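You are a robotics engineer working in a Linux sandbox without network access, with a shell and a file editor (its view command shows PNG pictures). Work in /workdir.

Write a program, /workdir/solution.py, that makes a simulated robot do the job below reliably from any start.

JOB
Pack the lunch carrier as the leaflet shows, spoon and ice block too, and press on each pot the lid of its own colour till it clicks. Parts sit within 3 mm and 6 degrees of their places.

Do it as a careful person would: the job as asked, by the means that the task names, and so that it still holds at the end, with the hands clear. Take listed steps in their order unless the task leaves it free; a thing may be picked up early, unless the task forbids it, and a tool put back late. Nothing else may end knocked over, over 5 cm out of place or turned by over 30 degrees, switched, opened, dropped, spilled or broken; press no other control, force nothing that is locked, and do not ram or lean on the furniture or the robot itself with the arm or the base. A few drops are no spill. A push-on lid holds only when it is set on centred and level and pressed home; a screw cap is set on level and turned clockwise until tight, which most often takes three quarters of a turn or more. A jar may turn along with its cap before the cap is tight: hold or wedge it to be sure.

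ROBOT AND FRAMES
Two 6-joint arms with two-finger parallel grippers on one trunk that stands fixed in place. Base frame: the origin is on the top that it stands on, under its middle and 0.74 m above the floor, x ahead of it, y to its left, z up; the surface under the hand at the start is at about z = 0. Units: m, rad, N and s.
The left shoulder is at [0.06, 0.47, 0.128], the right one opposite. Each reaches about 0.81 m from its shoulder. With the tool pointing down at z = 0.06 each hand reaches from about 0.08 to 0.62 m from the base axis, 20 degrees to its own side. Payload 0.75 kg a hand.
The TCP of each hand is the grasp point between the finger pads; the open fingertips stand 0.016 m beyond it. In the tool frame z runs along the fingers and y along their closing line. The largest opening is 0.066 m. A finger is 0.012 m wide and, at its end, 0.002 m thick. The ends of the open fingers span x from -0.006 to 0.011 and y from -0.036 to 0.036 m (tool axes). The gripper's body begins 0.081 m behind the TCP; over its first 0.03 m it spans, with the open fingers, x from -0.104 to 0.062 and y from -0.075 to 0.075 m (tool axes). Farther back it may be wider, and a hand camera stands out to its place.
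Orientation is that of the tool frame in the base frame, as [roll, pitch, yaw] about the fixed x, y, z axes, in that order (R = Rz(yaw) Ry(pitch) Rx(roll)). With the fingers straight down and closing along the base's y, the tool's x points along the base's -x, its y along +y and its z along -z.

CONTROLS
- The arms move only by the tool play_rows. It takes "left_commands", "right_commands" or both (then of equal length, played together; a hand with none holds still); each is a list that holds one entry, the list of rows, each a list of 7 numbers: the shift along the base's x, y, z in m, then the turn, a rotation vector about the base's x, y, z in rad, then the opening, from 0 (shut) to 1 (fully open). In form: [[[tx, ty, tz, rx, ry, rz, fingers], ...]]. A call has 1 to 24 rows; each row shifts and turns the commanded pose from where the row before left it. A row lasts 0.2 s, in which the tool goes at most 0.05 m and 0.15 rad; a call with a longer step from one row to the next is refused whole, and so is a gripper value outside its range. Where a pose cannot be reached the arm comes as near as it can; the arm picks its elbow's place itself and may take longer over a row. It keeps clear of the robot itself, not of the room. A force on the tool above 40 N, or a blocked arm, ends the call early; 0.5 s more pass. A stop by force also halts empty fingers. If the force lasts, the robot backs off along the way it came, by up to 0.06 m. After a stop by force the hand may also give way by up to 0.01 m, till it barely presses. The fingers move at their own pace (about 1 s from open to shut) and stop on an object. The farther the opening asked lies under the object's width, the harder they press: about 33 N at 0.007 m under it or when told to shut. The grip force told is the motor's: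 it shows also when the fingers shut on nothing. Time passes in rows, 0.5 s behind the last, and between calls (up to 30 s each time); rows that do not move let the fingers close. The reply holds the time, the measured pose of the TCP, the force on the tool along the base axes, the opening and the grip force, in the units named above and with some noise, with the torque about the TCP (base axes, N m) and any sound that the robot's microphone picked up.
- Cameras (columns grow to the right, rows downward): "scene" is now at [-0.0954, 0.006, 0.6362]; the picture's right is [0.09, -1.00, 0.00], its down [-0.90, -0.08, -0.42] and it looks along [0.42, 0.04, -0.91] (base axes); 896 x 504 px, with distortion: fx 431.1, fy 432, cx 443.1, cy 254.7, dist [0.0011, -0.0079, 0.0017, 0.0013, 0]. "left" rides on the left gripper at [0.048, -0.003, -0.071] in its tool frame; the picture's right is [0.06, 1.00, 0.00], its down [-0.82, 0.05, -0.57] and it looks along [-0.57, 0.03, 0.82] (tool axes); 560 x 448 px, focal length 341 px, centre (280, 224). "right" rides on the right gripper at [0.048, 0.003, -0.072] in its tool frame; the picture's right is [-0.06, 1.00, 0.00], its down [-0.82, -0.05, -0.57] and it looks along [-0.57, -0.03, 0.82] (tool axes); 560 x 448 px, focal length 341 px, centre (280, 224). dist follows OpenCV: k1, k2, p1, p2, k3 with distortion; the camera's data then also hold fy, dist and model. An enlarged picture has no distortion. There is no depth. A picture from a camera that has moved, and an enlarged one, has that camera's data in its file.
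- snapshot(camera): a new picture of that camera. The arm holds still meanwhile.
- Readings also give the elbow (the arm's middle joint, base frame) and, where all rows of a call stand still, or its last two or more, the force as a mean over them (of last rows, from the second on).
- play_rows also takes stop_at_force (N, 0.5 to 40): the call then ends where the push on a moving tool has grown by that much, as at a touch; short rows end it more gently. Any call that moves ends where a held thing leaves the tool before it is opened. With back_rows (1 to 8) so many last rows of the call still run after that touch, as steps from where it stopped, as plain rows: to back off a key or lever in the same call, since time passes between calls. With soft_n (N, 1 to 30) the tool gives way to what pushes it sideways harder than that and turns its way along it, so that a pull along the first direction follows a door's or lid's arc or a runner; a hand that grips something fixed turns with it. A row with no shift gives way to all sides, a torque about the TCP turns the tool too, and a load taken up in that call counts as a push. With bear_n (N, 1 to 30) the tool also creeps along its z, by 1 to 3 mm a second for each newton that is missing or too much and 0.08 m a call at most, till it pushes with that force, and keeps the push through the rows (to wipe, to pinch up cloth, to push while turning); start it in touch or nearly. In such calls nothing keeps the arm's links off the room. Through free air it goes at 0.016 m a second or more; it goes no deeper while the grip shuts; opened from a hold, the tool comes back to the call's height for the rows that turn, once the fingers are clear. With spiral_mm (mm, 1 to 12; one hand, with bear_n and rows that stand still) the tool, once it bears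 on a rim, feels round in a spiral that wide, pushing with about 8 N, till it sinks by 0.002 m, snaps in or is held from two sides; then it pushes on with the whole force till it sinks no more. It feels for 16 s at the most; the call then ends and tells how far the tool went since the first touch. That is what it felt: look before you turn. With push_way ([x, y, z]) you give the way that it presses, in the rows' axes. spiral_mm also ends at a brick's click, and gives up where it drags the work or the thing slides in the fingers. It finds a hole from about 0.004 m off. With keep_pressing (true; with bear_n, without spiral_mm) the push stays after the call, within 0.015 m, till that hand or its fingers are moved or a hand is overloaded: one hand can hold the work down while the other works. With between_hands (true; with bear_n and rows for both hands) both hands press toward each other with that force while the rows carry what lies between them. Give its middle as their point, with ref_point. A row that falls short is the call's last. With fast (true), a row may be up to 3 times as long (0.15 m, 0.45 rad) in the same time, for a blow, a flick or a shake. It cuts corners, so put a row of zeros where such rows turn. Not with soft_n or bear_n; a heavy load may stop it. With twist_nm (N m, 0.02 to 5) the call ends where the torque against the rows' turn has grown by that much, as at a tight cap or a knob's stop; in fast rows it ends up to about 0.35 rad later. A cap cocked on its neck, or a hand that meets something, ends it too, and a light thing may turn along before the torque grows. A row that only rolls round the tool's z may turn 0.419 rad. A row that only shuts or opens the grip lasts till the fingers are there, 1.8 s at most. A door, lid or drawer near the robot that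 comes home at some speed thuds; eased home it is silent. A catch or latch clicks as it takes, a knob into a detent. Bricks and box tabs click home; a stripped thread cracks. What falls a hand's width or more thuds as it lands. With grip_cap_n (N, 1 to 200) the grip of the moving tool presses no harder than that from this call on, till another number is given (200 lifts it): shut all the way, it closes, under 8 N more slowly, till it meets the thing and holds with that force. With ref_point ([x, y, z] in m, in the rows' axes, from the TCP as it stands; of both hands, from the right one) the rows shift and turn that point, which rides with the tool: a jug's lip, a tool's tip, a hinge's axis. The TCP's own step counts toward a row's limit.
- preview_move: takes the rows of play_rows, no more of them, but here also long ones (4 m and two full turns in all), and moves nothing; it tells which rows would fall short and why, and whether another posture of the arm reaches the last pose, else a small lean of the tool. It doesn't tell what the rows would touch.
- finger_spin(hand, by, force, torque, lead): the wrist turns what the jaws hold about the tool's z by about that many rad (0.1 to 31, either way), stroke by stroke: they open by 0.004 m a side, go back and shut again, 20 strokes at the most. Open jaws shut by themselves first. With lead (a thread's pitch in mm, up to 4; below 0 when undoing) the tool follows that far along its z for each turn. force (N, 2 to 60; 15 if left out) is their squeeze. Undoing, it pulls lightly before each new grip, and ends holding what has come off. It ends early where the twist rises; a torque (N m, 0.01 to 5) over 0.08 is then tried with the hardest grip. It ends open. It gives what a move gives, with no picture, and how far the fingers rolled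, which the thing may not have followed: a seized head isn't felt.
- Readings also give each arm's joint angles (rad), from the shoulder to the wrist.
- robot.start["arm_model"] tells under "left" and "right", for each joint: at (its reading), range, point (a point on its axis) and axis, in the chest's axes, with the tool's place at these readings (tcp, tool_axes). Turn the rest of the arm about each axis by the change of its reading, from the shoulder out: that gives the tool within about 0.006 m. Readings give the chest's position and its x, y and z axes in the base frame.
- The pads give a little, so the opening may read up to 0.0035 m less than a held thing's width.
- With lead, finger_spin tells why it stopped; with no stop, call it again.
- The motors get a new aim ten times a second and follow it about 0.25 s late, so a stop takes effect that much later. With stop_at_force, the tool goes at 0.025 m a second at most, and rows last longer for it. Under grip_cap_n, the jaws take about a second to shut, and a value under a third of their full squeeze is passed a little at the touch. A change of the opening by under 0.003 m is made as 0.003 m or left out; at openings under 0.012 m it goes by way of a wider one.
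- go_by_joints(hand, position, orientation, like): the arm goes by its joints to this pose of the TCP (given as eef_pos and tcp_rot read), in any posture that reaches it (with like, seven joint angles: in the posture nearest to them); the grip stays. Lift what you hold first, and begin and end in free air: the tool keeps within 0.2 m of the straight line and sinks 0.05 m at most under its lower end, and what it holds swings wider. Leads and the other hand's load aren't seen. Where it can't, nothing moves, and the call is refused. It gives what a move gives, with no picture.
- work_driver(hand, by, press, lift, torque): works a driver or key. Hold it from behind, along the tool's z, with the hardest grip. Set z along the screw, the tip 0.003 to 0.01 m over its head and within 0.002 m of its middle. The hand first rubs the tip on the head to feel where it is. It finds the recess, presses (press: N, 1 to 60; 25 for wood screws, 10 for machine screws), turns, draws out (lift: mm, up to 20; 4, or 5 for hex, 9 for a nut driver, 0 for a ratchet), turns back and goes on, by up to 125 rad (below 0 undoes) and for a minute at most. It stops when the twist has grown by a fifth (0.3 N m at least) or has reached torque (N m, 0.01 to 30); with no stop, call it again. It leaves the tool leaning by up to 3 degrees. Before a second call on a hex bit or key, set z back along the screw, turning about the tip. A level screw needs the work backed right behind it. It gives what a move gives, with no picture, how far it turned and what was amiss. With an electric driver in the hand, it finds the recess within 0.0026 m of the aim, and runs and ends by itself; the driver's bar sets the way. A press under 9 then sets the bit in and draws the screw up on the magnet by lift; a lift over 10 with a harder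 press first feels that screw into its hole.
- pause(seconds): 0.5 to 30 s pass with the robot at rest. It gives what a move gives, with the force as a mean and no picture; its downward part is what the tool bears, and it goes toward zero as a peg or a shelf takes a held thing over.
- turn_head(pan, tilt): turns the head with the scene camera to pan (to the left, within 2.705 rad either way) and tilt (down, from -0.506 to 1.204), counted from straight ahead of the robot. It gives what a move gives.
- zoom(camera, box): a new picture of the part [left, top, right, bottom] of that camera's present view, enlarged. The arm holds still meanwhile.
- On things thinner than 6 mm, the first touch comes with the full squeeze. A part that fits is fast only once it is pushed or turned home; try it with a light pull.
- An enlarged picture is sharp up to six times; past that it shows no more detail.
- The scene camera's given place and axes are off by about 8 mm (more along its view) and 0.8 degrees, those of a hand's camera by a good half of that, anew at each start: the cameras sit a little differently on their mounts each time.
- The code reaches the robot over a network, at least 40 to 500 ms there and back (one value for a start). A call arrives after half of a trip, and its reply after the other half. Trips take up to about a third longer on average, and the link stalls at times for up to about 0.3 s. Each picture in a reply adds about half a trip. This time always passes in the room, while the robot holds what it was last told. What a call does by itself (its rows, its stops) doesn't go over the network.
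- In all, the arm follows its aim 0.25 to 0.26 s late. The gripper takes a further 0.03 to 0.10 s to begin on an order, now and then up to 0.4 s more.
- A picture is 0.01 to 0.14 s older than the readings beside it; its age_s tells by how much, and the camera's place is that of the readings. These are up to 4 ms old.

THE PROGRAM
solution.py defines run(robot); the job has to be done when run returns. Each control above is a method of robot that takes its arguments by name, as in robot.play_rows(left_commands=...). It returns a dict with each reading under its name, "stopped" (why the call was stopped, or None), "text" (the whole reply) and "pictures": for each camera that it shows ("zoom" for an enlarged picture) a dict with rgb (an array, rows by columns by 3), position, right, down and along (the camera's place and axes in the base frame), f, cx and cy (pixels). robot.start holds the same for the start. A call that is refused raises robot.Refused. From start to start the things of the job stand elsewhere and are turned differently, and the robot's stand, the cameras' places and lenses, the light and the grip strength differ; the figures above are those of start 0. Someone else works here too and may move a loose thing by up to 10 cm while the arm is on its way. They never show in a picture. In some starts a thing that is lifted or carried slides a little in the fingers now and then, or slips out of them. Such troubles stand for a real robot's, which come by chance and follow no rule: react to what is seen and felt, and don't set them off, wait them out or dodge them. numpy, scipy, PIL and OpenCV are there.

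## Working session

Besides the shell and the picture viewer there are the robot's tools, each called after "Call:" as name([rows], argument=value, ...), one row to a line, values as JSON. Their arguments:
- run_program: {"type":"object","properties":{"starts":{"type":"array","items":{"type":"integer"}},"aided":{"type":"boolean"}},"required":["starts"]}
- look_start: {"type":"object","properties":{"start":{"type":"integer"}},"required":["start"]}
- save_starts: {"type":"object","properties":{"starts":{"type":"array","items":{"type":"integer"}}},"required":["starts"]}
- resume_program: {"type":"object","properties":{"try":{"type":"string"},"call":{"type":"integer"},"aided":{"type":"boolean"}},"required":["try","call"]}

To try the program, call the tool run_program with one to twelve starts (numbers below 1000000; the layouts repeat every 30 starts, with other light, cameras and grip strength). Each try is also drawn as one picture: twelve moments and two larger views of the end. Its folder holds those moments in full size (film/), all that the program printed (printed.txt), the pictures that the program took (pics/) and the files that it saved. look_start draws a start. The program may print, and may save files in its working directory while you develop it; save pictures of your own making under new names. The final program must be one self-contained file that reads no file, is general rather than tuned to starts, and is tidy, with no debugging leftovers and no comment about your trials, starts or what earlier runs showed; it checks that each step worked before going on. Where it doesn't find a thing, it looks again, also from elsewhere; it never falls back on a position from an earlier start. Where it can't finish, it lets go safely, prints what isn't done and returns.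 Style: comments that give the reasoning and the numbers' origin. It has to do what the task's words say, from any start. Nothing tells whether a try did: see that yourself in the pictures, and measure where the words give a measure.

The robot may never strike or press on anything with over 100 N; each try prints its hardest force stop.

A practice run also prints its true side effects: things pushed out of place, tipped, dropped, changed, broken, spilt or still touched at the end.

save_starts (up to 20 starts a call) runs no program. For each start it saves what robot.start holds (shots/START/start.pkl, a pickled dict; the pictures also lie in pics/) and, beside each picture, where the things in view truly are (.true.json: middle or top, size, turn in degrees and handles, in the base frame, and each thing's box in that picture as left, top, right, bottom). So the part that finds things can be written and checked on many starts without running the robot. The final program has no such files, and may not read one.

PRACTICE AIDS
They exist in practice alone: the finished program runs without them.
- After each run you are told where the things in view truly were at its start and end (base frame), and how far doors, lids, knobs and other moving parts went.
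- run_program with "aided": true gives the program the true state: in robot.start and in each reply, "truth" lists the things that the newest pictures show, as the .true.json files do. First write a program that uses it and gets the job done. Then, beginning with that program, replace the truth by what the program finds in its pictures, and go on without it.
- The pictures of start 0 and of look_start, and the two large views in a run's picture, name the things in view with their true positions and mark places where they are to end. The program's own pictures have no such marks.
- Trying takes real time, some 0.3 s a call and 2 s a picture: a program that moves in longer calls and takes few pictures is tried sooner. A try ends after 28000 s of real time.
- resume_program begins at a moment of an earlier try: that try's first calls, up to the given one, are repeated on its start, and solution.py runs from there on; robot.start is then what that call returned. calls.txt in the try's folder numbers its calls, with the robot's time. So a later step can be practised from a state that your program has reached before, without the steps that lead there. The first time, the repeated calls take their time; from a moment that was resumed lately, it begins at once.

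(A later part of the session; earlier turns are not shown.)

```bash
cd /workdir; wc -l src/*.py; cat src/p1_shapes.py
```

```text
   153 src/p0_geom.py
   165 src/p1_shapes.py
   253 src/p2_vision.py
    83 src/p3_belief.py
   176 src/p4_find.py
   283 src/p5_plan.py
   134 src/p6_arm.py
   689 src/p7_job.py
  1936 total
# ---------------------------------------------------------------- shapes

# All sizes were measured by fitting these shapes to close-up pictures. A shape's origin is the
# middle of its underside. An outline is that of a convex set of points; its cue tells what changes
# across it, `seen` which of its points can be seen from where, and `solid` which solid it lies on.
# A faint one counts for little where it is missed.
Outline = namedtuple('Outline', 'points cue seen solid faint', defaults=(None, 0, False))
Box = namedtuple('Box', 'pose half')
Shape = namedtuple('Shape', 'outlines solids')


def box(hx, hy, z0, z1, x=0.0, y=0.0):
    return Box(flat(x, y, 0, (z0 + z1) / 2), np.array([hx, hy, (z1 - z0) / 2]))


def placed(T, solids):
    return [Box(T @ b.pose, b.half) for b in solids]


def grid(xs, ys, zs=(0,)):
    return np.array(list(product(xs, ys, zs)), float)


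def ring(hx, hy, z, radius=0.0, x=0.0, y=0.0):
    """Points round a level rectangle with rounded corners."""
    arc = np.linspace(0, np.pi / 2, 5 if radius else 1)
    return np.array([[x + sx * (hx - radius) + radius * np.cos(a), y + sy * (hy - radius) + radius * np.sin(a), z]
                     for k, (sx, sy) in enumerate(((1, 1), (-1, 1), (-1, -1), (1, -1)))
                     for a in arc + k * np.pi / 2])


def block(hx, hy, z0, z1, radius, top_edge, bottom_edge):
    """Points of a block with rounded corners and edges."""
    rings = []
    for a in np.linspace(0, np.pi / 2, 4):
        for edge, z, inward in ((top_edge, z1, -1), (bottom_edge, z0, 1)):
            inset, depth = edge * (1 - np.cos(a)), edge * (1 - np.sin(a))
            rings.append(ring(hx - inset, hy - inset, z + inward * depth, max(radius - inset, 0)))
    return np.unique(np.vstack(rings), axis=0)


def through(points, eye, z, half):
    """Whether the rays from an eye above a pot to these points pass through a square at height z."""
    crossing = eye + (points - eye) * ((z - eye[2]) / (points[:, 2] - eye[2]))[:, None]
    return (np.abs(crossing[:, :2]) < half).all(axis=1) & (eye[2] > 0.044)


def pot_shape():
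    """A clear pot shows full colour only in the food, seen through its mouth, and in its band."""
    food, mouth, band = 0.0363, 0.0439, 0.02516
    outlines = [Outline(block(0.02374, 0.02374, 0.02, food, 0.005, 0.0046, 0.0046), 'colour',
                        lambda X, eye: through(X, eye, mouth, 0.0241) & (X[:, 2] > 0.03)),
                Outline(ring(0.0243, 0.0243, mouth, 0.0062), 'colour',
                        lambda X, eye: through(X, eye, food - 0.003, 0.0234))]
    for side in range(4):
        R = rz(side * np.pi / 2)
        face = np.array([[band, y, z] for y in (-band, band) for z in (0.01976, 0.0286)]) @ R.T
        outlines.append(Outline(face, 'colour', lambda X, eye, normal=R[:, 0]:
                                (eye - X) @ normal > 0.1 * np.linalg.norm(eye - X, axis=1), faint=True))
    return Shape(outlines, [box(0.025, 0.025, 0, 0.044)])


def finger_shape(width):
    """Both fingers as the hand's camera sees them, in the tool frame."""
    finger = np.array([[0.0145, 0.0153, -0.014], [0.0085, 0.0002, 0.0176],
                       [-0.0015, -0.0001, 0.0168], [-0.0129, 0.0031, -0.014]]) + [0, width / 2, 0]
    return Shape([Outline(finger * [1, side, 1], 'finger', lambda X, eye: X[:, 2] > -0.0139) for side in (1, -1)], [])


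# The carrier's x runs to the right and its y upward in the leaflet's view from above.
PLATE_TOP, RIM_TOP = 0.0105, 0.0258
WELLS = [(-0.08, 0.061), (0.0, 0.061), (0.08, 0.061), (-0.08, -0.019), (0.0, -0.019), (0.08, -0.019)]
ICE_WELL = 5
SPOON_SEAT = flat(0.02, -0.083, 0, 0.018)       # as the leaflet draws it: bowl toward -x, 1.5 mm from the end stop


def carrier_shape(filled=()):
    outlines = [Outline(block(0.125, 0.102, 0, PLATE_TOP, 0.018, 0.0022, 0.0022), 'plate')]
    solids = [box(0.125, 0.102, 0, PLATE_TOP)]
    for k, (x, y) in enumerate(WELLS):
        hy = 0.017 if k == ICE_WELL else 0.03
        outlines.append(Outline(ring(0.03, hy, RIM_TOP, 0, x, y), 'rim', None, len(solids)))
        if k not in filled:
            # The foot of the chamfer shows as an edge only on walls that face the eye.
            def facing(X, eye, middle=np.array([x, y]), half=np.array([0.026, hy - 0.004])):
                outward = np.trunc((X[:, :2] - middle) / half * 1.001)
                return ((eye - X)[:, :2] * outward).sum(axis=1) < 0.7 * (eye - X)[:, 2]
            outlines.append(Outline(ring(0.026, hy - 0.004, 0.0234, 0, x, y), 'hole', facing, len(solids)))
        solids.append(box(0.03, hy, PLATE_TOP, RIM_TOP, x, y))
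    cradles = [box(hx, 0.012, PLATE_TOP, 0.027, x, -0.083) for hx, x in ((0.004, -0.012), (0.0113, 0.0593))]
    return Shape(outlines, solids + cradles)


SHAPES = {
    'pot': pot_shape(),
    'lid': Shape([Outline(block(0.0279, 0.0279, 0, 0.0134, 0.0009, 0.0019, 0.0001), 'colour')],
                 [box(0.028, 0.028, 0, 0.0134)]),
    'ice block': Shape([Outline(block(0.0248, 0.012, 0, 0.0596, 0.0027, 0.0024, 0.0024), 'colour')],
                       [box(0.025, 0.012, 0, 0.064)]),
    # The spoon's origin is under the middle of its handle; neck and bowl are white and lie toward -x.
    'spoon': Shape([Outline(block(0.045, 0.0069, 0, 0.012, 0.0037, 0.004, 0.004), 'colour')],
                   [box(0.045, 0.007, 0, 0.012), box(0.026, 0.012, 0, 0.012, -0.071)]),
}
# However a pot has tumbled, its clear wall shows greyer than the wood. That edge is too soft for fine work.
TUMBLED = dict(SHAPES, pot=SHAPES['pot']._replace(outlines=SHAPES['pot'].outlines + [
    Outline(block(0.025, 0.025, 0, 0.044, 0.0062, 0.0003, 0.005), 'plate', faint=True)]))
SYMMETRY = {'pot': 4, 'lid': 4, 'ice block': 2, 'spoon': 1}
FACES = [np.eye(3), rx(np.pi / 2), rx(np.pi), rx(-np.pi / 2), ry(-np.pi / 2), ry(np.pi / 2)]
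# How a part can come to lie on the top, upright first; and halfway between, leaning on other things.
RESTS = {'pot': FACES[:3], 'lid': FACES[:3], 'ice block': FACES[:2] + FACES[-1:], 'spoon': FACES[:1]}
LEANS = {'pot': [rx(0.8), rx(2.35)], 'lid': [rx(0.8), rx(2.35)],
         'ice block': [rx(0.8), ry(0.8), rx(0.8) @ ry(np.pi / 2)], 'spoon': []}


def upright(T):
    return lean_of(T) < np.pi / 4


def resting(kind, T):
    """A frame under the middle of a part at pose T, its z along the part's most nearly vertical
    axis, given in the part's frame; and the part's half sizes along its axes."""
    body, R = SHAPES[kind].solids[0], max(FACES, key=lambda R: T[2, :3] @ R[:, 2])
    half = np.abs(R.T) @ body.half
    return body.pose @ pose(R, -half[2] * R[:, 2]), half


def corners(shape):
    """Points on the upper and lower face of a shape's solids."""
    return np.vstack([apply(b.pose, grid((-1, -0.5, 0, 0.5, 1), (-1, 0, 1), (-1, 1)) * b.half) for b in shape.solids])


CORNERS = {kind: corners(shape) for kind, shape in SHAPES.items()}


def heights(kind, T):
    return apply(T, CORNERS[kind])[:, 2]


def landed(kind, R):
    """The pose of a part turned by R, with its middle over the origin and its lowest point at height 0."""
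    middle = R @ SHAPES[kind].solids[0].pose[:3, 3]
    return pose(R, -np.r_[middle[:2], heights(kind, pose(R)).min()])


def perched(kind, T):
    """Whether a part at pose T lies on other things, and not flat on the top."""
    under = T @ resting(kind, T)[0]
    return under[2, 3] > 0.006 or lean_of(under) > 0.08


# The leaflet is a 0.42 x 0.3 m board that leans back; its origin is the middle of its lower edge.
BOARD = pose(rx(np.radians(60.4)), (0, 0, 0.004))
LEAFLET = Shape([Outline(apply(BOARD, ring(0.21, 0.15, 0, 0, 0, 0.15)), 'plate', lambda X, eye: X[:, 2] < 0.08)],
                placed(BOARD, [box(0.21, 0.15, -0.01, 0, 0, 0.15)]) + [box(0.21, 0.085, 0, 0.02, 0, 0.11)])
# Where its view from above shows the five pots, on the board, in the order of WELLS.
PLAN = [(0.1218, 0.0858), (0.1508, 0.0858), (0.1799, 0.0858), (0.1218, 0.0566), (0.1508, 0.0566)]

# Hue and the half-width of its range (degrees), wide enough for the cameras' colour casts.
HUES = {'red': (1, 10), 'orange': (26, 10), 'yellow': (51, 11), 'green': (98, 24),
        'purple': (276, 30), 'blue': (207, 18), 'pink': (346, 17)}
# Saturation of the bare food, to a tenth in any light. Behind a pot's wall it is under two thirds of that.
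FOOD_TINT = {'red': 0.68, 'orange': 0.76, 'yellow': 0.78, 'green': 0.59, 'purple': 0.46}
POT_COLOURS = tuple(FOOD_TINT)
```

```bash
cd /workdir; cat src/p2_vision.py
```

```text
# ---------------------------------------------------------------- fitting shapes to pictures

def despeckled(mask, size=3):
    return cv2.morphologyEx(np.uint8(mask), cv2.MORPH_OPEN, np.ones((size, size)))


class View:
    """A picture without distortion, and what in it is hidden by the robot."""

    def __init__(self, camera, picture, width=None):
        self.camera, self.f = camera, picture['f']
        self.centre = np.array([picture['cx'], picture['cy']]) - 0.5
        rgb = picture['rgb']
        if 'dist' in picture:
            lens = np.array([[self.f, 0, picture['cx']], [0, picture['fy'], picture['cy']], [0, 0, 1]])
            ideal = lens.copy()
            ideal[1, 1] = self.f
            rgb = cv2.undistort(rgb, lens, np.array(picture['dist']), None, ideal)
        self.rgb = cv2.GaussianBlur(rgb.astype(np.float32), (0, 0), 0.7)
        self.size = np.array(rgb.shape[1::-1])
        U, _, V = np.linalg.svd(np.array([picture['right'], picture['down'], picture['along']]).T)
        self.read_pose, self.width = pose(U @ V, picture['position']), width
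        # The robot is near black and without colour; shaded purple is as dark, but coloured.
        top = self.rgb.max(axis=2)
        self.hidden = cv2.dilate(despeckled((top < 50) & (top - self.rgb.min(axis=2) < 14), 5), np.ones((9, 9)))

    def hide_fingers(self, mount):
        """Lit fingers are not black enough to be told by that. They widen on out of the picture."""
        for finger in finger_shape(self.width).outlines:
            polygon = self.pixels(apply(inv(mount), finger.points))
            polygon[[0, 3]] += 8 * (polygon[[0, 3]] - polygon[[1, 2]])
            cv2.fillConvexPoly(self.hidden, np.int32(polygon), 1)
            cv2.polylines(self.hidden, [np.int32(polygon)], True, 1, 9)

    def without(self, solids):
        """The same view with all lines of sight to these boxes (camera's frame) left out."""
        view = copy(self)
        view.hidden = self.hidden.copy()
        for solid in solids:
            points = apply(solid.pose, list(product((-1, 1), repeat=3)) * (solid.half + 0.0015))
            if points[:, 2].min() > 0.01:
                cv2.fillConvexPoly(view.hidden, cv2.convexHull(np.int32(self.pixels(points))), 1)
        return view

    def without_edges(self, points):
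        """The same view with 1.5 mm round these points (camera's frame) left out."""
        view = copy(self)
        view.hidden = self.hidden.copy()
        for (column, row), depth in zip(self.pixels(points), points[:, 2]):
            cv2.circle(view.hidden, (int(column), int(row)), 2 + int(0.0015 * self.f / depth), 1, -1)
        return view

    def pixels(self, points):
        """Pixels of points given in the camera's frame."""
        return points[..., :2] / np.maximum(points[..., 2:], 1e-3) * self.f + self.centre

    def clear(self, pixels, border=4):
        """Whether these pixels lie in the picture and are not covered by the robot."""
        inside = ((pixels > border) & (pixels < self.size - 1 - border)).all(axis=-1)
        column, row = np.moveaxis(np.clip(pixels, 0, self.size - 1).astype(int), -1, 0)
        return inside & (self.hidden[row, column] == 0)

    def sample(self, pixels, image=None):
        table = np.float32(pixels).reshape(-1, pixels.shape[-2], 2)
        image = self.rgb if image is None else image
        values = cv2.remap(image, table, None, cv2.INTER_LINEAR, borderMode=cv2.BORDER_REPLICATE)
        return values.reshape(pixels.shape[:-1] + values.shape[2:])

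    def on_plane(self, camera_pose, pixel, z):
        ray = camera_pose[:3, :3] @ np.r_[(pixel - self.centre) / self.f, 1]
        return camera_pose[:3, 3] + ray * (z - camera_pose[2, 3]) / min(ray[2], -1e-3)


def tint(rgb, colour):
    """Saturation where the hue is that of this colour; damped in the dark, where hue is noise."""
    hsv = cv2.cvtColor(rgb, cv2.COLOR_RGB2HSV)
    hue, width = HUES[colour]
    match = np.clip(3 - 2 * np.abs(wrap(hsv[..., 0] - hue, 360)) / width, 0, 1)
    if colour == 'pink':
        # In warm light it has the hue of red; but its saturation stays under 0.5, and red's over 0.58.
        match *= np.clip((0.62 - hsv[..., 1]) / 0.08, 0, 1)
    return match * hsv[..., 1] * hsv[..., 2] / (hsv[..., 2] + 12)


def greyness(rgb):
    """Near 0 on the carrier and the leaflet, below -0.25 on the wooden top."""
    return (rgb[..., 2] - rgb[..., 0]) / (rgb[..., 2] + rgb[..., 0] + 10)


def edge_offsets(view, pixels, normals, cue, reach):
    """How far along each outward normal the edge with this cue lies (pixels; nan where none)."""
    steps = np.arange(-reach - 3, reach + 4)
    line = pixels[:, None] + steps[:, None] * normals[:, None]
    aside = normals[:, None, ::-1] * [-1, 1]
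    rgb = (view.sample(line - aside) + view.sample(line) + view.sample(line + aside)) / 3
    usable = True
    if cue in HUES:
        # The tint tells which edge is meant, but it saturates early: the full colour locates it.
        level, least, plenty = tint(rgb, cue), 0.1, 0.3
        slope = np.linalg.norm(rgb[:, 3:-1] - rgb[:, 1:-3], axis=2)
        drop = level[:, 1:-5] - level[:, 5:-1]
    else:
        if cue == 'finger':
            level, least, plenty = -rgb.max(axis=2), 12, 40
            usable = level[:, :-6] > -100
        elif cue == 'plate':
            level, least, plenty = greyness(rgb), 0.033, 0.07
        else:
            level, least, plenty = np.log(rgb.mean(axis=2) + 5) * (1 if cue == 'rim' else -1), 0.035, 0.2
        slope = level[:, 1:-3] - level[:, 3:-1]
        drop = slope[:, 1:-1]
    if cue != 'finger':
        usable = view.clear(line[:, 3:-3], 0)
    peak = (slope[:, 1:-1] >= slope[:, :-2]) & (slope[:, 1:-1] >= slope[:, 2:]) & (drop > least) & usable
    merit = peak * np.minimum(drop, plenty) * np.exp(-(steps[3:-3] / reach) ** 2)
    rows, best = np.arange(len(pixels)), merit.argmax(axis=1)
    before, at, after = slope[rows, best], slope[rows, best + 1], slope[rows, best + 2]
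    offsets = best - reach + 0.5 * (before - after) / np.minimum(before - 2 * at + after, -1e-6)
    return np.where(merit[rows, best] > 0, offsets, np.nan)


def silhouette(view, points, spacing):
    """Evenly spaced points (camera frame) on the outline of a convex set, and outward normals."""
    ahead, behind = points[points[:, 2] > 0.02], points[points[:, 2] <= 0.02][:, None]
    cut = behind + (ahead - behind) * (0.02 - behind[..., 2:]) / (ahead - behind)[..., 2:]
    points = np.vstack([ahead, cut.reshape(-1, 3)])
    if len(points) < 3:
        return np.zeros((0, 3)), np.zeros((0, 2))
    hull = points[cv2.convexHull(np.float32(view.pixels(points)), returnPoints=False)[:, 0]]
    following = np.roll(hull, -1, axis=0)
    sides = view.pixels(following) - view.pixels(hull)
    lengths = np.linalg.norm(sides, axis=1) + 1e-9
    ends = np.cumsum(lengths)
    run = np.arange(spacing / 2, ends[-1], spacing)
    k = np.searchsorted(ends, run)
    left = ends[k] - run
    keep = (lengths[k] < 12) | ((left > 3) & (lengths[k] - left > 3))      # blur rounds sharp corners
    k, t = k[keep], (1 - left / lengths[k])[keep]
    t = t * hull[k, 2] / (t * hull[k, 2] + (1 - t) * following[k, 2])      # evenly spaced in the picture
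    return hull[k] + (following - hull)[k] * t[:, None], sides[k, ::-1] * [1, -1] / lengths[k, None]


def blocked(points, solid):
    """Whether a box lies between the camera and these points (all in the camera's frame)."""
    eye, rays = inv(solid.pose)[:3, 3], points @ solid.pose[:3, :3] + 1e-9
    a, b = (-solid.half - 0.001 - eye) / rays, (solid.half + 0.001 - eye) / rays
    enter, leave = np.minimum(a, b).max(axis=1), np.maximum(a, b).min(axis=1)
    return (enter < leave) & (leave > 0) & (enter < 1 - 0.003 / points[:, 2])


# A member is a shape of some colour at a pose within the group that is fitted as one.
Member = namedtuple('Member', 'shape colour pose', defaults=(None, np.eye(4)))


class Fit(namedtuple('Fit', 'pose share count info pull')):
    """pose: group in the camera's frame. share and count: of the outline points that should be seen,
    those found. info and pull: what the edges say about a twist of the pose, as normal equations."""

    @property
    def merit(self):
        """A small outline that is all found beats a large one that chance edges fill in part."""
        return self.count * self.share ** 2


NO_FIT = Fit(np.eye(4), 0.0, 0, np.zeros((6, 6)), np.zeros(6))


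def visible_outline(view, members, M, blockers):
    """Points (group's frame), normals, cues and faintness of all that should be seen of a group at pose M."""
    found, solids = [], []
    for member in members:
        T = M @ member.pose
        back = inv(T)
        for outline in member.shape.outlines:
            points, normals = silhouette(view, apply(T, outline.points), 3 if outline.cue == 'colour' else 5)
            keep = view.clear(view.pixels(points)) | (outline.cue == 'finger')
            if outline.seen:
                keep[keep] = outline.seen(apply(back, points[keep]), back[:3, 3])
            cue = member.colour if outline.cue == 'colour' else outline.cue
            labels = (np.full(keep.sum(), label) for label in (cue, outline.faint, len(solids) + outline.solid))
            found.append((points[keep], normals[keep], *labels))
        solids += placed(T, member.shape.solids)
    points, normals, cues, faint, owners = (np.concatenate(column) for column in zip(*found))
    keep = np.ones(len(points), bool)
    for k, solid in enumerate(solids + blockers):
        keep &= (owners == k) | ~blocked(points, solid)
    return apply(inv(M), points[keep]), normals[keep], cues[keep], faint[keep]


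def edge_jacobian(view, M, points, normals):
    """Pixels that each outline point moves along its normal per unit twist of the pose."""
    seen = apply(M, points)
    way = np.c_[normals, -(normals * seen[:, :2]).sum(axis=1) / seen[:, 2]] * view.f / seen[:, 2:] @ M[:3, :3]
    return np.c_[way, np.cross(points, way)]


def fit(view, members, expected, doubt, blockers=(), start=None):
    """Pose of a group from its edges, given where it is expected and the covariance of that.
    The search along the normals begins as wide as the doubt demands and then narrows."""
    M, stiffness, reach = expected if start is None else start, np.linalg.inv(doubt), None
    for _ in range(12):
        points, normals, cues, faint = visible_outline(view, members, M, list(blockers))
        if len(points) < 8:
            return NO_FIT
        J = edge_jacobian(view, M, points, normals)
        last = reach == 3
        if reach is None:
            reach = int(np.clip(2 * np.sqrt(((J @ doubt) * J).sum(axis=1).mean()), 4, 45))
        else:
            reach = max(3, int(reach * 0.65))
        pixels, offsets = view.pixels(apply(M, points)), np.zeros(len(points))
        for cue in set(cues):
            offsets[cues == cue] = edge_offsets(view, pixels[cues == cue], normals[cues == cue], cue, reach)
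        found = np.isfinite(offsets)
        due = np.where(found | ~faint, 1, 0.25).sum()
        targets = (pixels + offsets[:, None] * normals)[found]
        points, normals, cues = points[found], normals[found], cues[found]
        # An edge is good to about half a pixel plus 0.15 mm of shape error, and as neighbouring
        # points share their errors, many count for no more than about fifty.
        noise = 0.5 + 0.00015 * view.f / apply(M, points)[:, 2]
        for scale in (reach / 2, reach / 4, reach / 6):
            misses = ((targets - view.pixels(apply(M, points))) * normals).sum(axis=1)
            J = edge_jacobian(view, M, points, normals)
            weights = 1 / (np.maximum(noise, scale) ** 2 + misses ** 2) / (1 + due / 50)
            info, pull = J.T * weights @ J, J.T * weights @ misses
            step = np.linalg.solve(info + stiffness, pull - stiffness @ untwist(inv(expected) @ M))
            M = M @ twist(step)
        if last:
            break
    # A coloured part's shaded side fades into its shadow; but little else could pass for its edge.
    count = int((np.abs(misses - J @ step) < np.where(np.isin(cues, list(HUES)), 2.0, 1.2) * noise).sum())
    return Fit(M, count / max(due, 1), count, info, pull - info @ step)


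def best_fit(view, members, expected, doubt, blockers=(), tries=1, enough=0.8):
    """As fit, but if little is found, begun anew from poses scattered as the doubt allows."""
    scatter = np.random.default_rng(0).multivariate_normal(np.zeros(6), doubt, tries)
    best = fit(view, members, expected, doubt, blockers)
    for shift in scatter[1:]:
        if best.share >= enough:
            break
        other = fit(view, members, expected, doubt, blockers, expected @ twist(shift))
        best = max(best, other, key=lambda f: f.count * f.share)
    return best


def lengthwise(view, members, found, doubt, blockers):
    """The spoon's long sides fit wherever it lies along them, and only the few points at its ends
    tell where. So a fit is tried anew at each place along it; a tie goes to the nearest."""
    fits = {x: fit(view, members, found.pose @ flat(x, 0), doubt, blockers) for x in np.linspace(-0.02, 0.02, 11)}
    return fits[max(fits, key=lambda x: fits[x].count * fits[x].share - 150 * abs(x))] if found.count else found
```

```bash
cd /workdir; cat src/p3_belief.py src/p4_find.py
```

```text
# ---------------------------------------------------------------- what is known of the robot's errors

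class Calibration:
    """Kalman filter over the errors of both arms and all cameras, and the carrier's pose.

    An arm's error is six joint offsets and a shift of its foot; they explain what its camera sees
    to about 0.3 mm. The rest is a small twist of the tool that fades as the arm moves on.
    """
    SIZE = 21
    JOINTS, FOOT, MOUNT, LOCAL = slice(0, 6), slice(6, 9), slice(9, 15), slice(15, 21)
    SCENE, CARRIER = slice(42, 48), slice(48, 51)
    LOCAL_DOUBT = spread(0.0007, 0.004)

    def __init__(self):
        arm = np.r_[[0.03] * 6, [0.003] * 3, [0.004] * 3, [0.008] * 3, np.sqrt(np.diag(self.LOCAL_DOUBT))]
        self.x = np.zeros(51)
        self.P = np.diag(np.r_[arm, arm, [0.006, 0.006, 0.01], [0.012] * 3, [0.02] * 3] ** 2)

    def indices(self, hand):
        return np.arange(self.SIZE) + (0 if hand == 'left' else self.SIZE)

    def true_tool(self, hand, q, x=None):
        """Where the tool truly is when its joints read q."""
        errors = (self.x if x is None else x)[self.indices(hand)]
        return pose(p=errors[self.FOOT]) @ forward(hand, q + errors[self.JOINTS]) @ twist(errors[self.LOCAL])

    def joints_for(self, hand, T):
        """What the joints must read for the tool truly to be at T."""
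        errors = self.x[self.indices(hand)]
        return inverse(hand, pose(p=-errors[self.FOOT]) @ T @ inv(twist(errors[self.LOCAL]))) - errors[self.JOINTS]

    def mount(self, hand, x=None):
        return HAND_CAMERA[hand] @ twist((self.x if x is None else x)[self.indices(hand)][self.MOUNT])

    def camera(self, view, x=None):
        if view.camera == 'scene':
            return view.read_pose @ twist((self.x if x is None else x)[self.SCENE])
        q = inverse(view.camera, view.read_pose @ inv(HAND_CAMERA[view.camera]))
        return self.true_tool(view.camera, q, x) @ self.mount(view.camera, x)

    def carrier(self, x=None):
        return flat(*(self.x if x is None else x)[self.CARRIER])

    def reset_carrier(self, T, doubt):
        self.x[self.CARRIER] = T[0, 3], T[1, 3], yaw_of(T)
        self.P[self.CARRIER, :] = self.P[:, self.CARRIER] = 0
        self.loosen_carrier(doubt)

    def loosen_carrier(self, doubt):
        self.P[self.CARRIER, self.CARRIER] += np.diag([doubt, doubt, doubt / 0.15]) ** 2

    def moved(self, hand, before, after):
        """The local error fades over some 0.15 m or 1 rad."""
        change = untwist(inv(before) @ after)
        kept = np.exp(-np.linalg.norm(change[:3]) / 0.15 - np.linalg.norm(change[3:]) - 0.02)
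        local = self.indices(hand)[self.LOCAL]
        self.x[local] *= kept
        self.P[local, :] *= kept
        self.P[:, local] *= kept
        self.P[np.ix_(local, local)] += (1 - kept ** 2) * self.LOCAL_DOUBT

    def jacobian(self, relation, x):
        back = inv(relation(x))
        return np.array([untwist(back @ relation(x + 1e-6 * unit)) for unit in np.eye(len(x))]).T / 1e-6

    def expect(self, relation):
        """Pose and covariance of relation(x): some group's pose in some camera's frame."""
        J = self.jacobian(relation, self.x)
        return relation(self.x), J @ self.P @ J.T + spread(0.0003, 0.002)

    def learn(self, relation, found, free=0.0):
        """Iterated update from a fit. `free` is the covariance of the group's own pose, where that
        is not part of the state. No fit is trusted beyond 0.2 mm and 2 mrad."""
        soften = np.linalg.inv(np.eye(6) + found.info @ (spread(0.0002, 0.002) + free))
        info, pull, x = soften @ found.info, soften @ found.pull, self.x
        for _ in range(3):
            J = self.jacobian(relation, x)
            gain = self.P @ J.T @ np.linalg.inv(np.eye(6) + info @ J @ self.P @ J.T)
            x = self.x + gain @ (pull - info @ (untwist(inv(found.pose) @ relation(x)) + J @ (self.x - x)))
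        P = self.P - gain @ info @ J @ self.P
        self.x, self.P = x, (P + P.T) / 2


# ---------------------------------------------------------------- finding things without a guess

def on_table(x, y):
    """Whether a place is on the top and within either arm's reach."""
    return -0.09 < x < 0.72 and abs(y) < 0.66


def blobs(view, colour):
    """Convex hulls of the patches of this colour."""
    level, least = tint(view.rgb, colour), 0.25
    if colour in ('red', 'orange', 'yellow'):
        # The wood is orange too, only paler; how pale depends on the light and the camera.
        wood = tint(view.rgb[::4, ::4].copy(), 'orange')
        wood = np.percentile(wood[wood > 0.3], 40) if (wood > 0.3).mean() > 0.1 else 0.52
        least = {'red': 0.5, 'orange': wood + 0.4 * (0.9 - wood), 'yellow': wood + 0.1}[colour]
    _, labels, stats, _ = cv2.connectedComponentsWithStats(despeckled(level > least))
    hulls = []
    for label in np.flatnonzero(stats[:, cv2.CC_STAT_AREA] > 50)[1:]:
        mask = labels == label
        if colour in POT_COLOURS:
            # A pot's clear wall is tinted too: keep what is about as strong as the core, or overexposed.
            mask &= (level > np.percentile(level[mask], 75) - 0.08) | (view.rgb[..., 0] > 248)
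        # These thresholds lie about a pixel inside the blurred edge.
        mask = cv2.dilate(despeckled(mask), np.ones((3, 3)))
        contours = cv2.findContours(mask, cv2.RETR_EXTERNAL, cv2.CHAIN_APPROX_SIMPLE)[0]
        hulls += [np.float32(cv2.convexHull(c)[:, 0]) for c in contours if cv2.contourArea(c) > 60]
    return hulls


def middle_of(polygon):
    moments = cv2.moments(polygon)
    return np.array([moments['m10'], moments['m01']]) / max(moments['m00'], 1e-9)


def patch(view, M, kind):
    """The coloured patch of a part at pose M (camera frame); a pot's is the food seen through its mouth."""
    hulls = [cv2.convexHull(np.float32(view.pixels(apply(M, outline.points)))) for outline in SHAPES[kind].outlines[:2]]
    area, common = cv2.intersectConvexConvex(hulls[0], hulls[-1]) if kind == 'pot' else (0, None)
    return common if area > 10 else hulls[0]


def overlap(a, b):
    """Intersection over union of two convex polygons."""
    common = cv2.intersectConvexConvex(a, b)[0]
    return common / (cv2.contourArea(a) + cv2.contourArea(b) - common)


def guess_pose(view, camera, kind, blob):
    """How well, at best, an upright part of this kind covers a blob, and its pose then."""
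    height = 1.5 * SHAPES[kind].solids[0].half[2]
    spot = view.on_plane(camera, middle_of(blob), height)
    best = 0.0, None
    if not on_table(*spot[:2]):
        return best
    for yaw in np.radians(np.arange(0, 90 if SYMMETRY[kind] == 4 else 180, 5)):
        T = flat(spot[0], spot[1], yaw)
        T = pose(p=spot - view.on_plane(camera, middle_of(patch(view, inv(camera) @ T, kind)), height)) @ T
        score = overlap(patch(view, inv(camera) @ T, kind), blob)
        if score > best[0]:
            best = score, T
    return best


def bowl_shows(view, M):
    """How much greyer it is where a spoon at pose M has its bowl than beyond its other end."""
    pixels = view.pixels(apply(M, [[[side * x, 0, 0.007] for x in np.linspace(0.052, 0.092, 9)] for side in (-1, 1)]))
    grey = np.where(view.clear(pixels), greyness(view.sample(pixels)), np.nan)
    return np.nanmean(grey[0]) - np.nanmean(grey[1]) if np.isfinite(grey).any(axis=1).all() else 0.0


def top_mark(view, camera, kind, colour, T):
    """Whether what tells a part's top from its bottom shows where pose T has it: 1 if so, -1 if it
    is missing there, 0 if it is out of sight."""
    M = inv(camera) @ T
    eye = inv(M)[:3, 3]

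    def colours_on(rows, normal):
        """Mean colour of each row of points on a face; None if that face is turned away or covered."""
        pixels = view.pixels(apply(M, rows))
        clear = view.clear(pixels).all(axis=0)
        if clear.mean() > 0.3 and (eye - rows[0][0]) @ normal > 0.15 * np.linalg.norm(eye):
            return view.sample(pixels)[:, clear].mean(axis=1)
        return None

    def circles(radii, centre):
        return [[r * rz(a)[0] + centre for a in np.linspace(0, 6.1, 36)] for r in radii]
    evidence = []
    if kind == 'spoon':
        evidence.append(bowl_shows(view, M))
    elif kind == 'ice block':
        # Its cap is white.
        colours = colours_on(circles([0.002], (0, 0, 0.0635)), (0, 0, 1))
        evidence += [] if colours is None else [0.2 - abs(greyness(colours[0]))]
    elif kind == 'lid':
        # A round groove of 15 mm radius is 5 to 20 % darker than the top on both sides of it. On a
        # lid that stands on edge it can be lost in the shade.
        evidence += [] if upright(T) else [0]
        for x, y in product((-0.001, 0, 0.001), repeat=2):
            colours = colours_on(circles([0.0128, 0.0172, 0.015], (x, y, 0.0134)), (0, 0, 1))
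            evidence += [] if colours is None else [np.log(colours[:2].sum(axis=1).min() / colours[2].sum()) - 0.02]
        dev('tell', max(evidence, default=0) + 0.02)  #DEV
    elif abs(eye[2] - 0.022) > 0.022 + 0.35 * np.linalg.norm(eye):
        # The food shows its full colour through the pot's mouth, and is milky through its bottom.
        end = np.sign(eye[2])
        colours = colours_on(circles([0.006], (0, 0, 0.0363 * (end > 0))), (0, 0, end))
        evidence += [] if colours is None else [end * (tint(colours[None], colour)[0, 0] / FOOD_TINT[colour] - 0.78)]
    elif abs(T[2, 2]) < 0.7 and eye[2] < 0.044 + 0.1 * np.linalg.norm(eye):
        # On the side of a lying pot, the food is nearer to the band's colour than the empty top is.
        for R in (rz(side * np.pi / 2) for side in range(4)):
            wall = np.array([[[0.024, y, z] for y in np.linspace(-0.014, 0.014, 9)] for z in (0.0242, 0.007, 0.0414)])
            colours = colours_on(wall @ R.T, R[:, 0])
            if colours is not None:
                band, low, high = colours / colours.sum(axis=1, keepdims=True)
                evidence.append(np.linalg.norm(high - band) - np.linalg.norm(low - band) - 0.02)
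        dev('tell', max(evidence, default=0) + 0.02)  #DEV
    return np.sign(max(evidence, default=0))


def slide_onto(view, camera, members, T, levels):
    """Shifts a level pose by up to 30 mm, so that each cue's picture in `levels` drops most across
    its outlines; gives that drop and the pose."""
    M = inv(camera) @ T
    points, normals, cues, _ = visible_outline(view, members, M, [])
    if len(points) < 8:
        return 0.0, T
    step = 0.002 * view.f / M[2, 3]
    shifts = grid(range(-15, 16), range(-15, 16))[:, :2] * step
    pixels = view.pixels(apply(M, points)) + shifts[:, None]
    drops = sum(side * view.sample((pixels - side * step * normals)[:, cues == cue], levels[cue]).sum(axis=1)
                for cue in set(cues) for side in (1, -1))
    spot = view.on_plane(camera, view.pixels(M[:3, 3]) + shifts[drops.argmax()], T[2, 3])
    return drops.max(), pose(T[:3, :3], spot)


def merit_of(view, camera, kind, colour, T, found):
    """For comparing fits of a part; 0 if this one, at pose T, is too poor. Upright is the likeliest."""
    if found.share < 0.55 or found.count < (45 if found.share > 0.85 else 50 if upright(T) else 65):
        return 0.0
    return found.merit * 1.7 ** top_mark(view, camera, kind, colour, T) * (1.15 if upright(T) else 1)


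def locate(view, camera, kind, colour, attitudes, pixel, floor, doubt, blockers):
    """Merits and poses of fits to a part that shows at this pixel, in about these attitudes on about this floor."""
    fits, levels = [], {colour: tint(view.rgb, colour), 'plate': 2 * greyness(view.rgb)}
    for R in attitudes:
        lying = landed(kind, R)
        members = [Member(TUMBLED[kind], colour, lying)]
        spot = view.on_plane(camera, pixel, floor + heights(kind, lying).max() / 2)
        yaws = np.radians(np.arange(0, 90 if SYMMETRY[kind] == 4 and abs(R[2, 2]) > 0.99 else 360, 10))
        guesses = [slide_onto(view, camera, members, flat(*spot[:2], yaw, floor), levels) for yaw in yaws]
        for _, guess in sorted(guesses, key=lambda guess: -guess[0])[:2 + len(yaws) // 6]:
            found = fit(view, members, inv(camera) @ guess, doubt, blockers)
            T = camera @ found.pose @ lying
            fits.append((merit_of(view, camera, kind, colour, T, found), T))
            dev('hyp', round(np.degrees(lean_of(pose(R)))), floor, found, *fits[-1])  #DEV
    return [(merit, T) for merit, T in fits if merit]


def rectangle_search(view, camera, frames, half, rim):
    """Best level shift of any of these frames that puts a pale rectangle amid wood; rim tells how
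    far to look beyond its left and right, lower and upper side."""
    pale = np.float32((greyness(view.rgb) > -0.16) & (view.rgb.min(axis=2) > 70))
    wood = np.float32((greyness(view.rgb) < -0.2) & (view.hidden == 0))
    xs, ys = np.linspace(-1, 1, 9) * half[0], np.linspace(-1, 1, 7) * half[1]
    inside = grid(0.94 * xs, 0.92 * ys)
    beyond = [side * (half[1] + gap) for side, gap in ((-1, rim[1]), (1, rim[2])) if gap]
    outside = np.vstack([grid([-half[0] - rim[0], half[0] + rim[0]], 0.9 * ys), grid(0.9 * xs, beyond)])
    shifts = grid(np.arange(0.08, 0.66, 0.01), np.arange(-0.34, 0.345, 0.01))

    def share(image, points):
        return view.sample(view.pixels(apply(inv(camera), shifts[:, None] + points)), image).mean(axis=1)
    table = np.array([share(pale, apply(frame, inside)) + share(wood, apply(frame, outside)) for frame in frames])
    k, shift = np.unravel_index(table.argmax(), table.shape)
    return k, shifts[shift]
```

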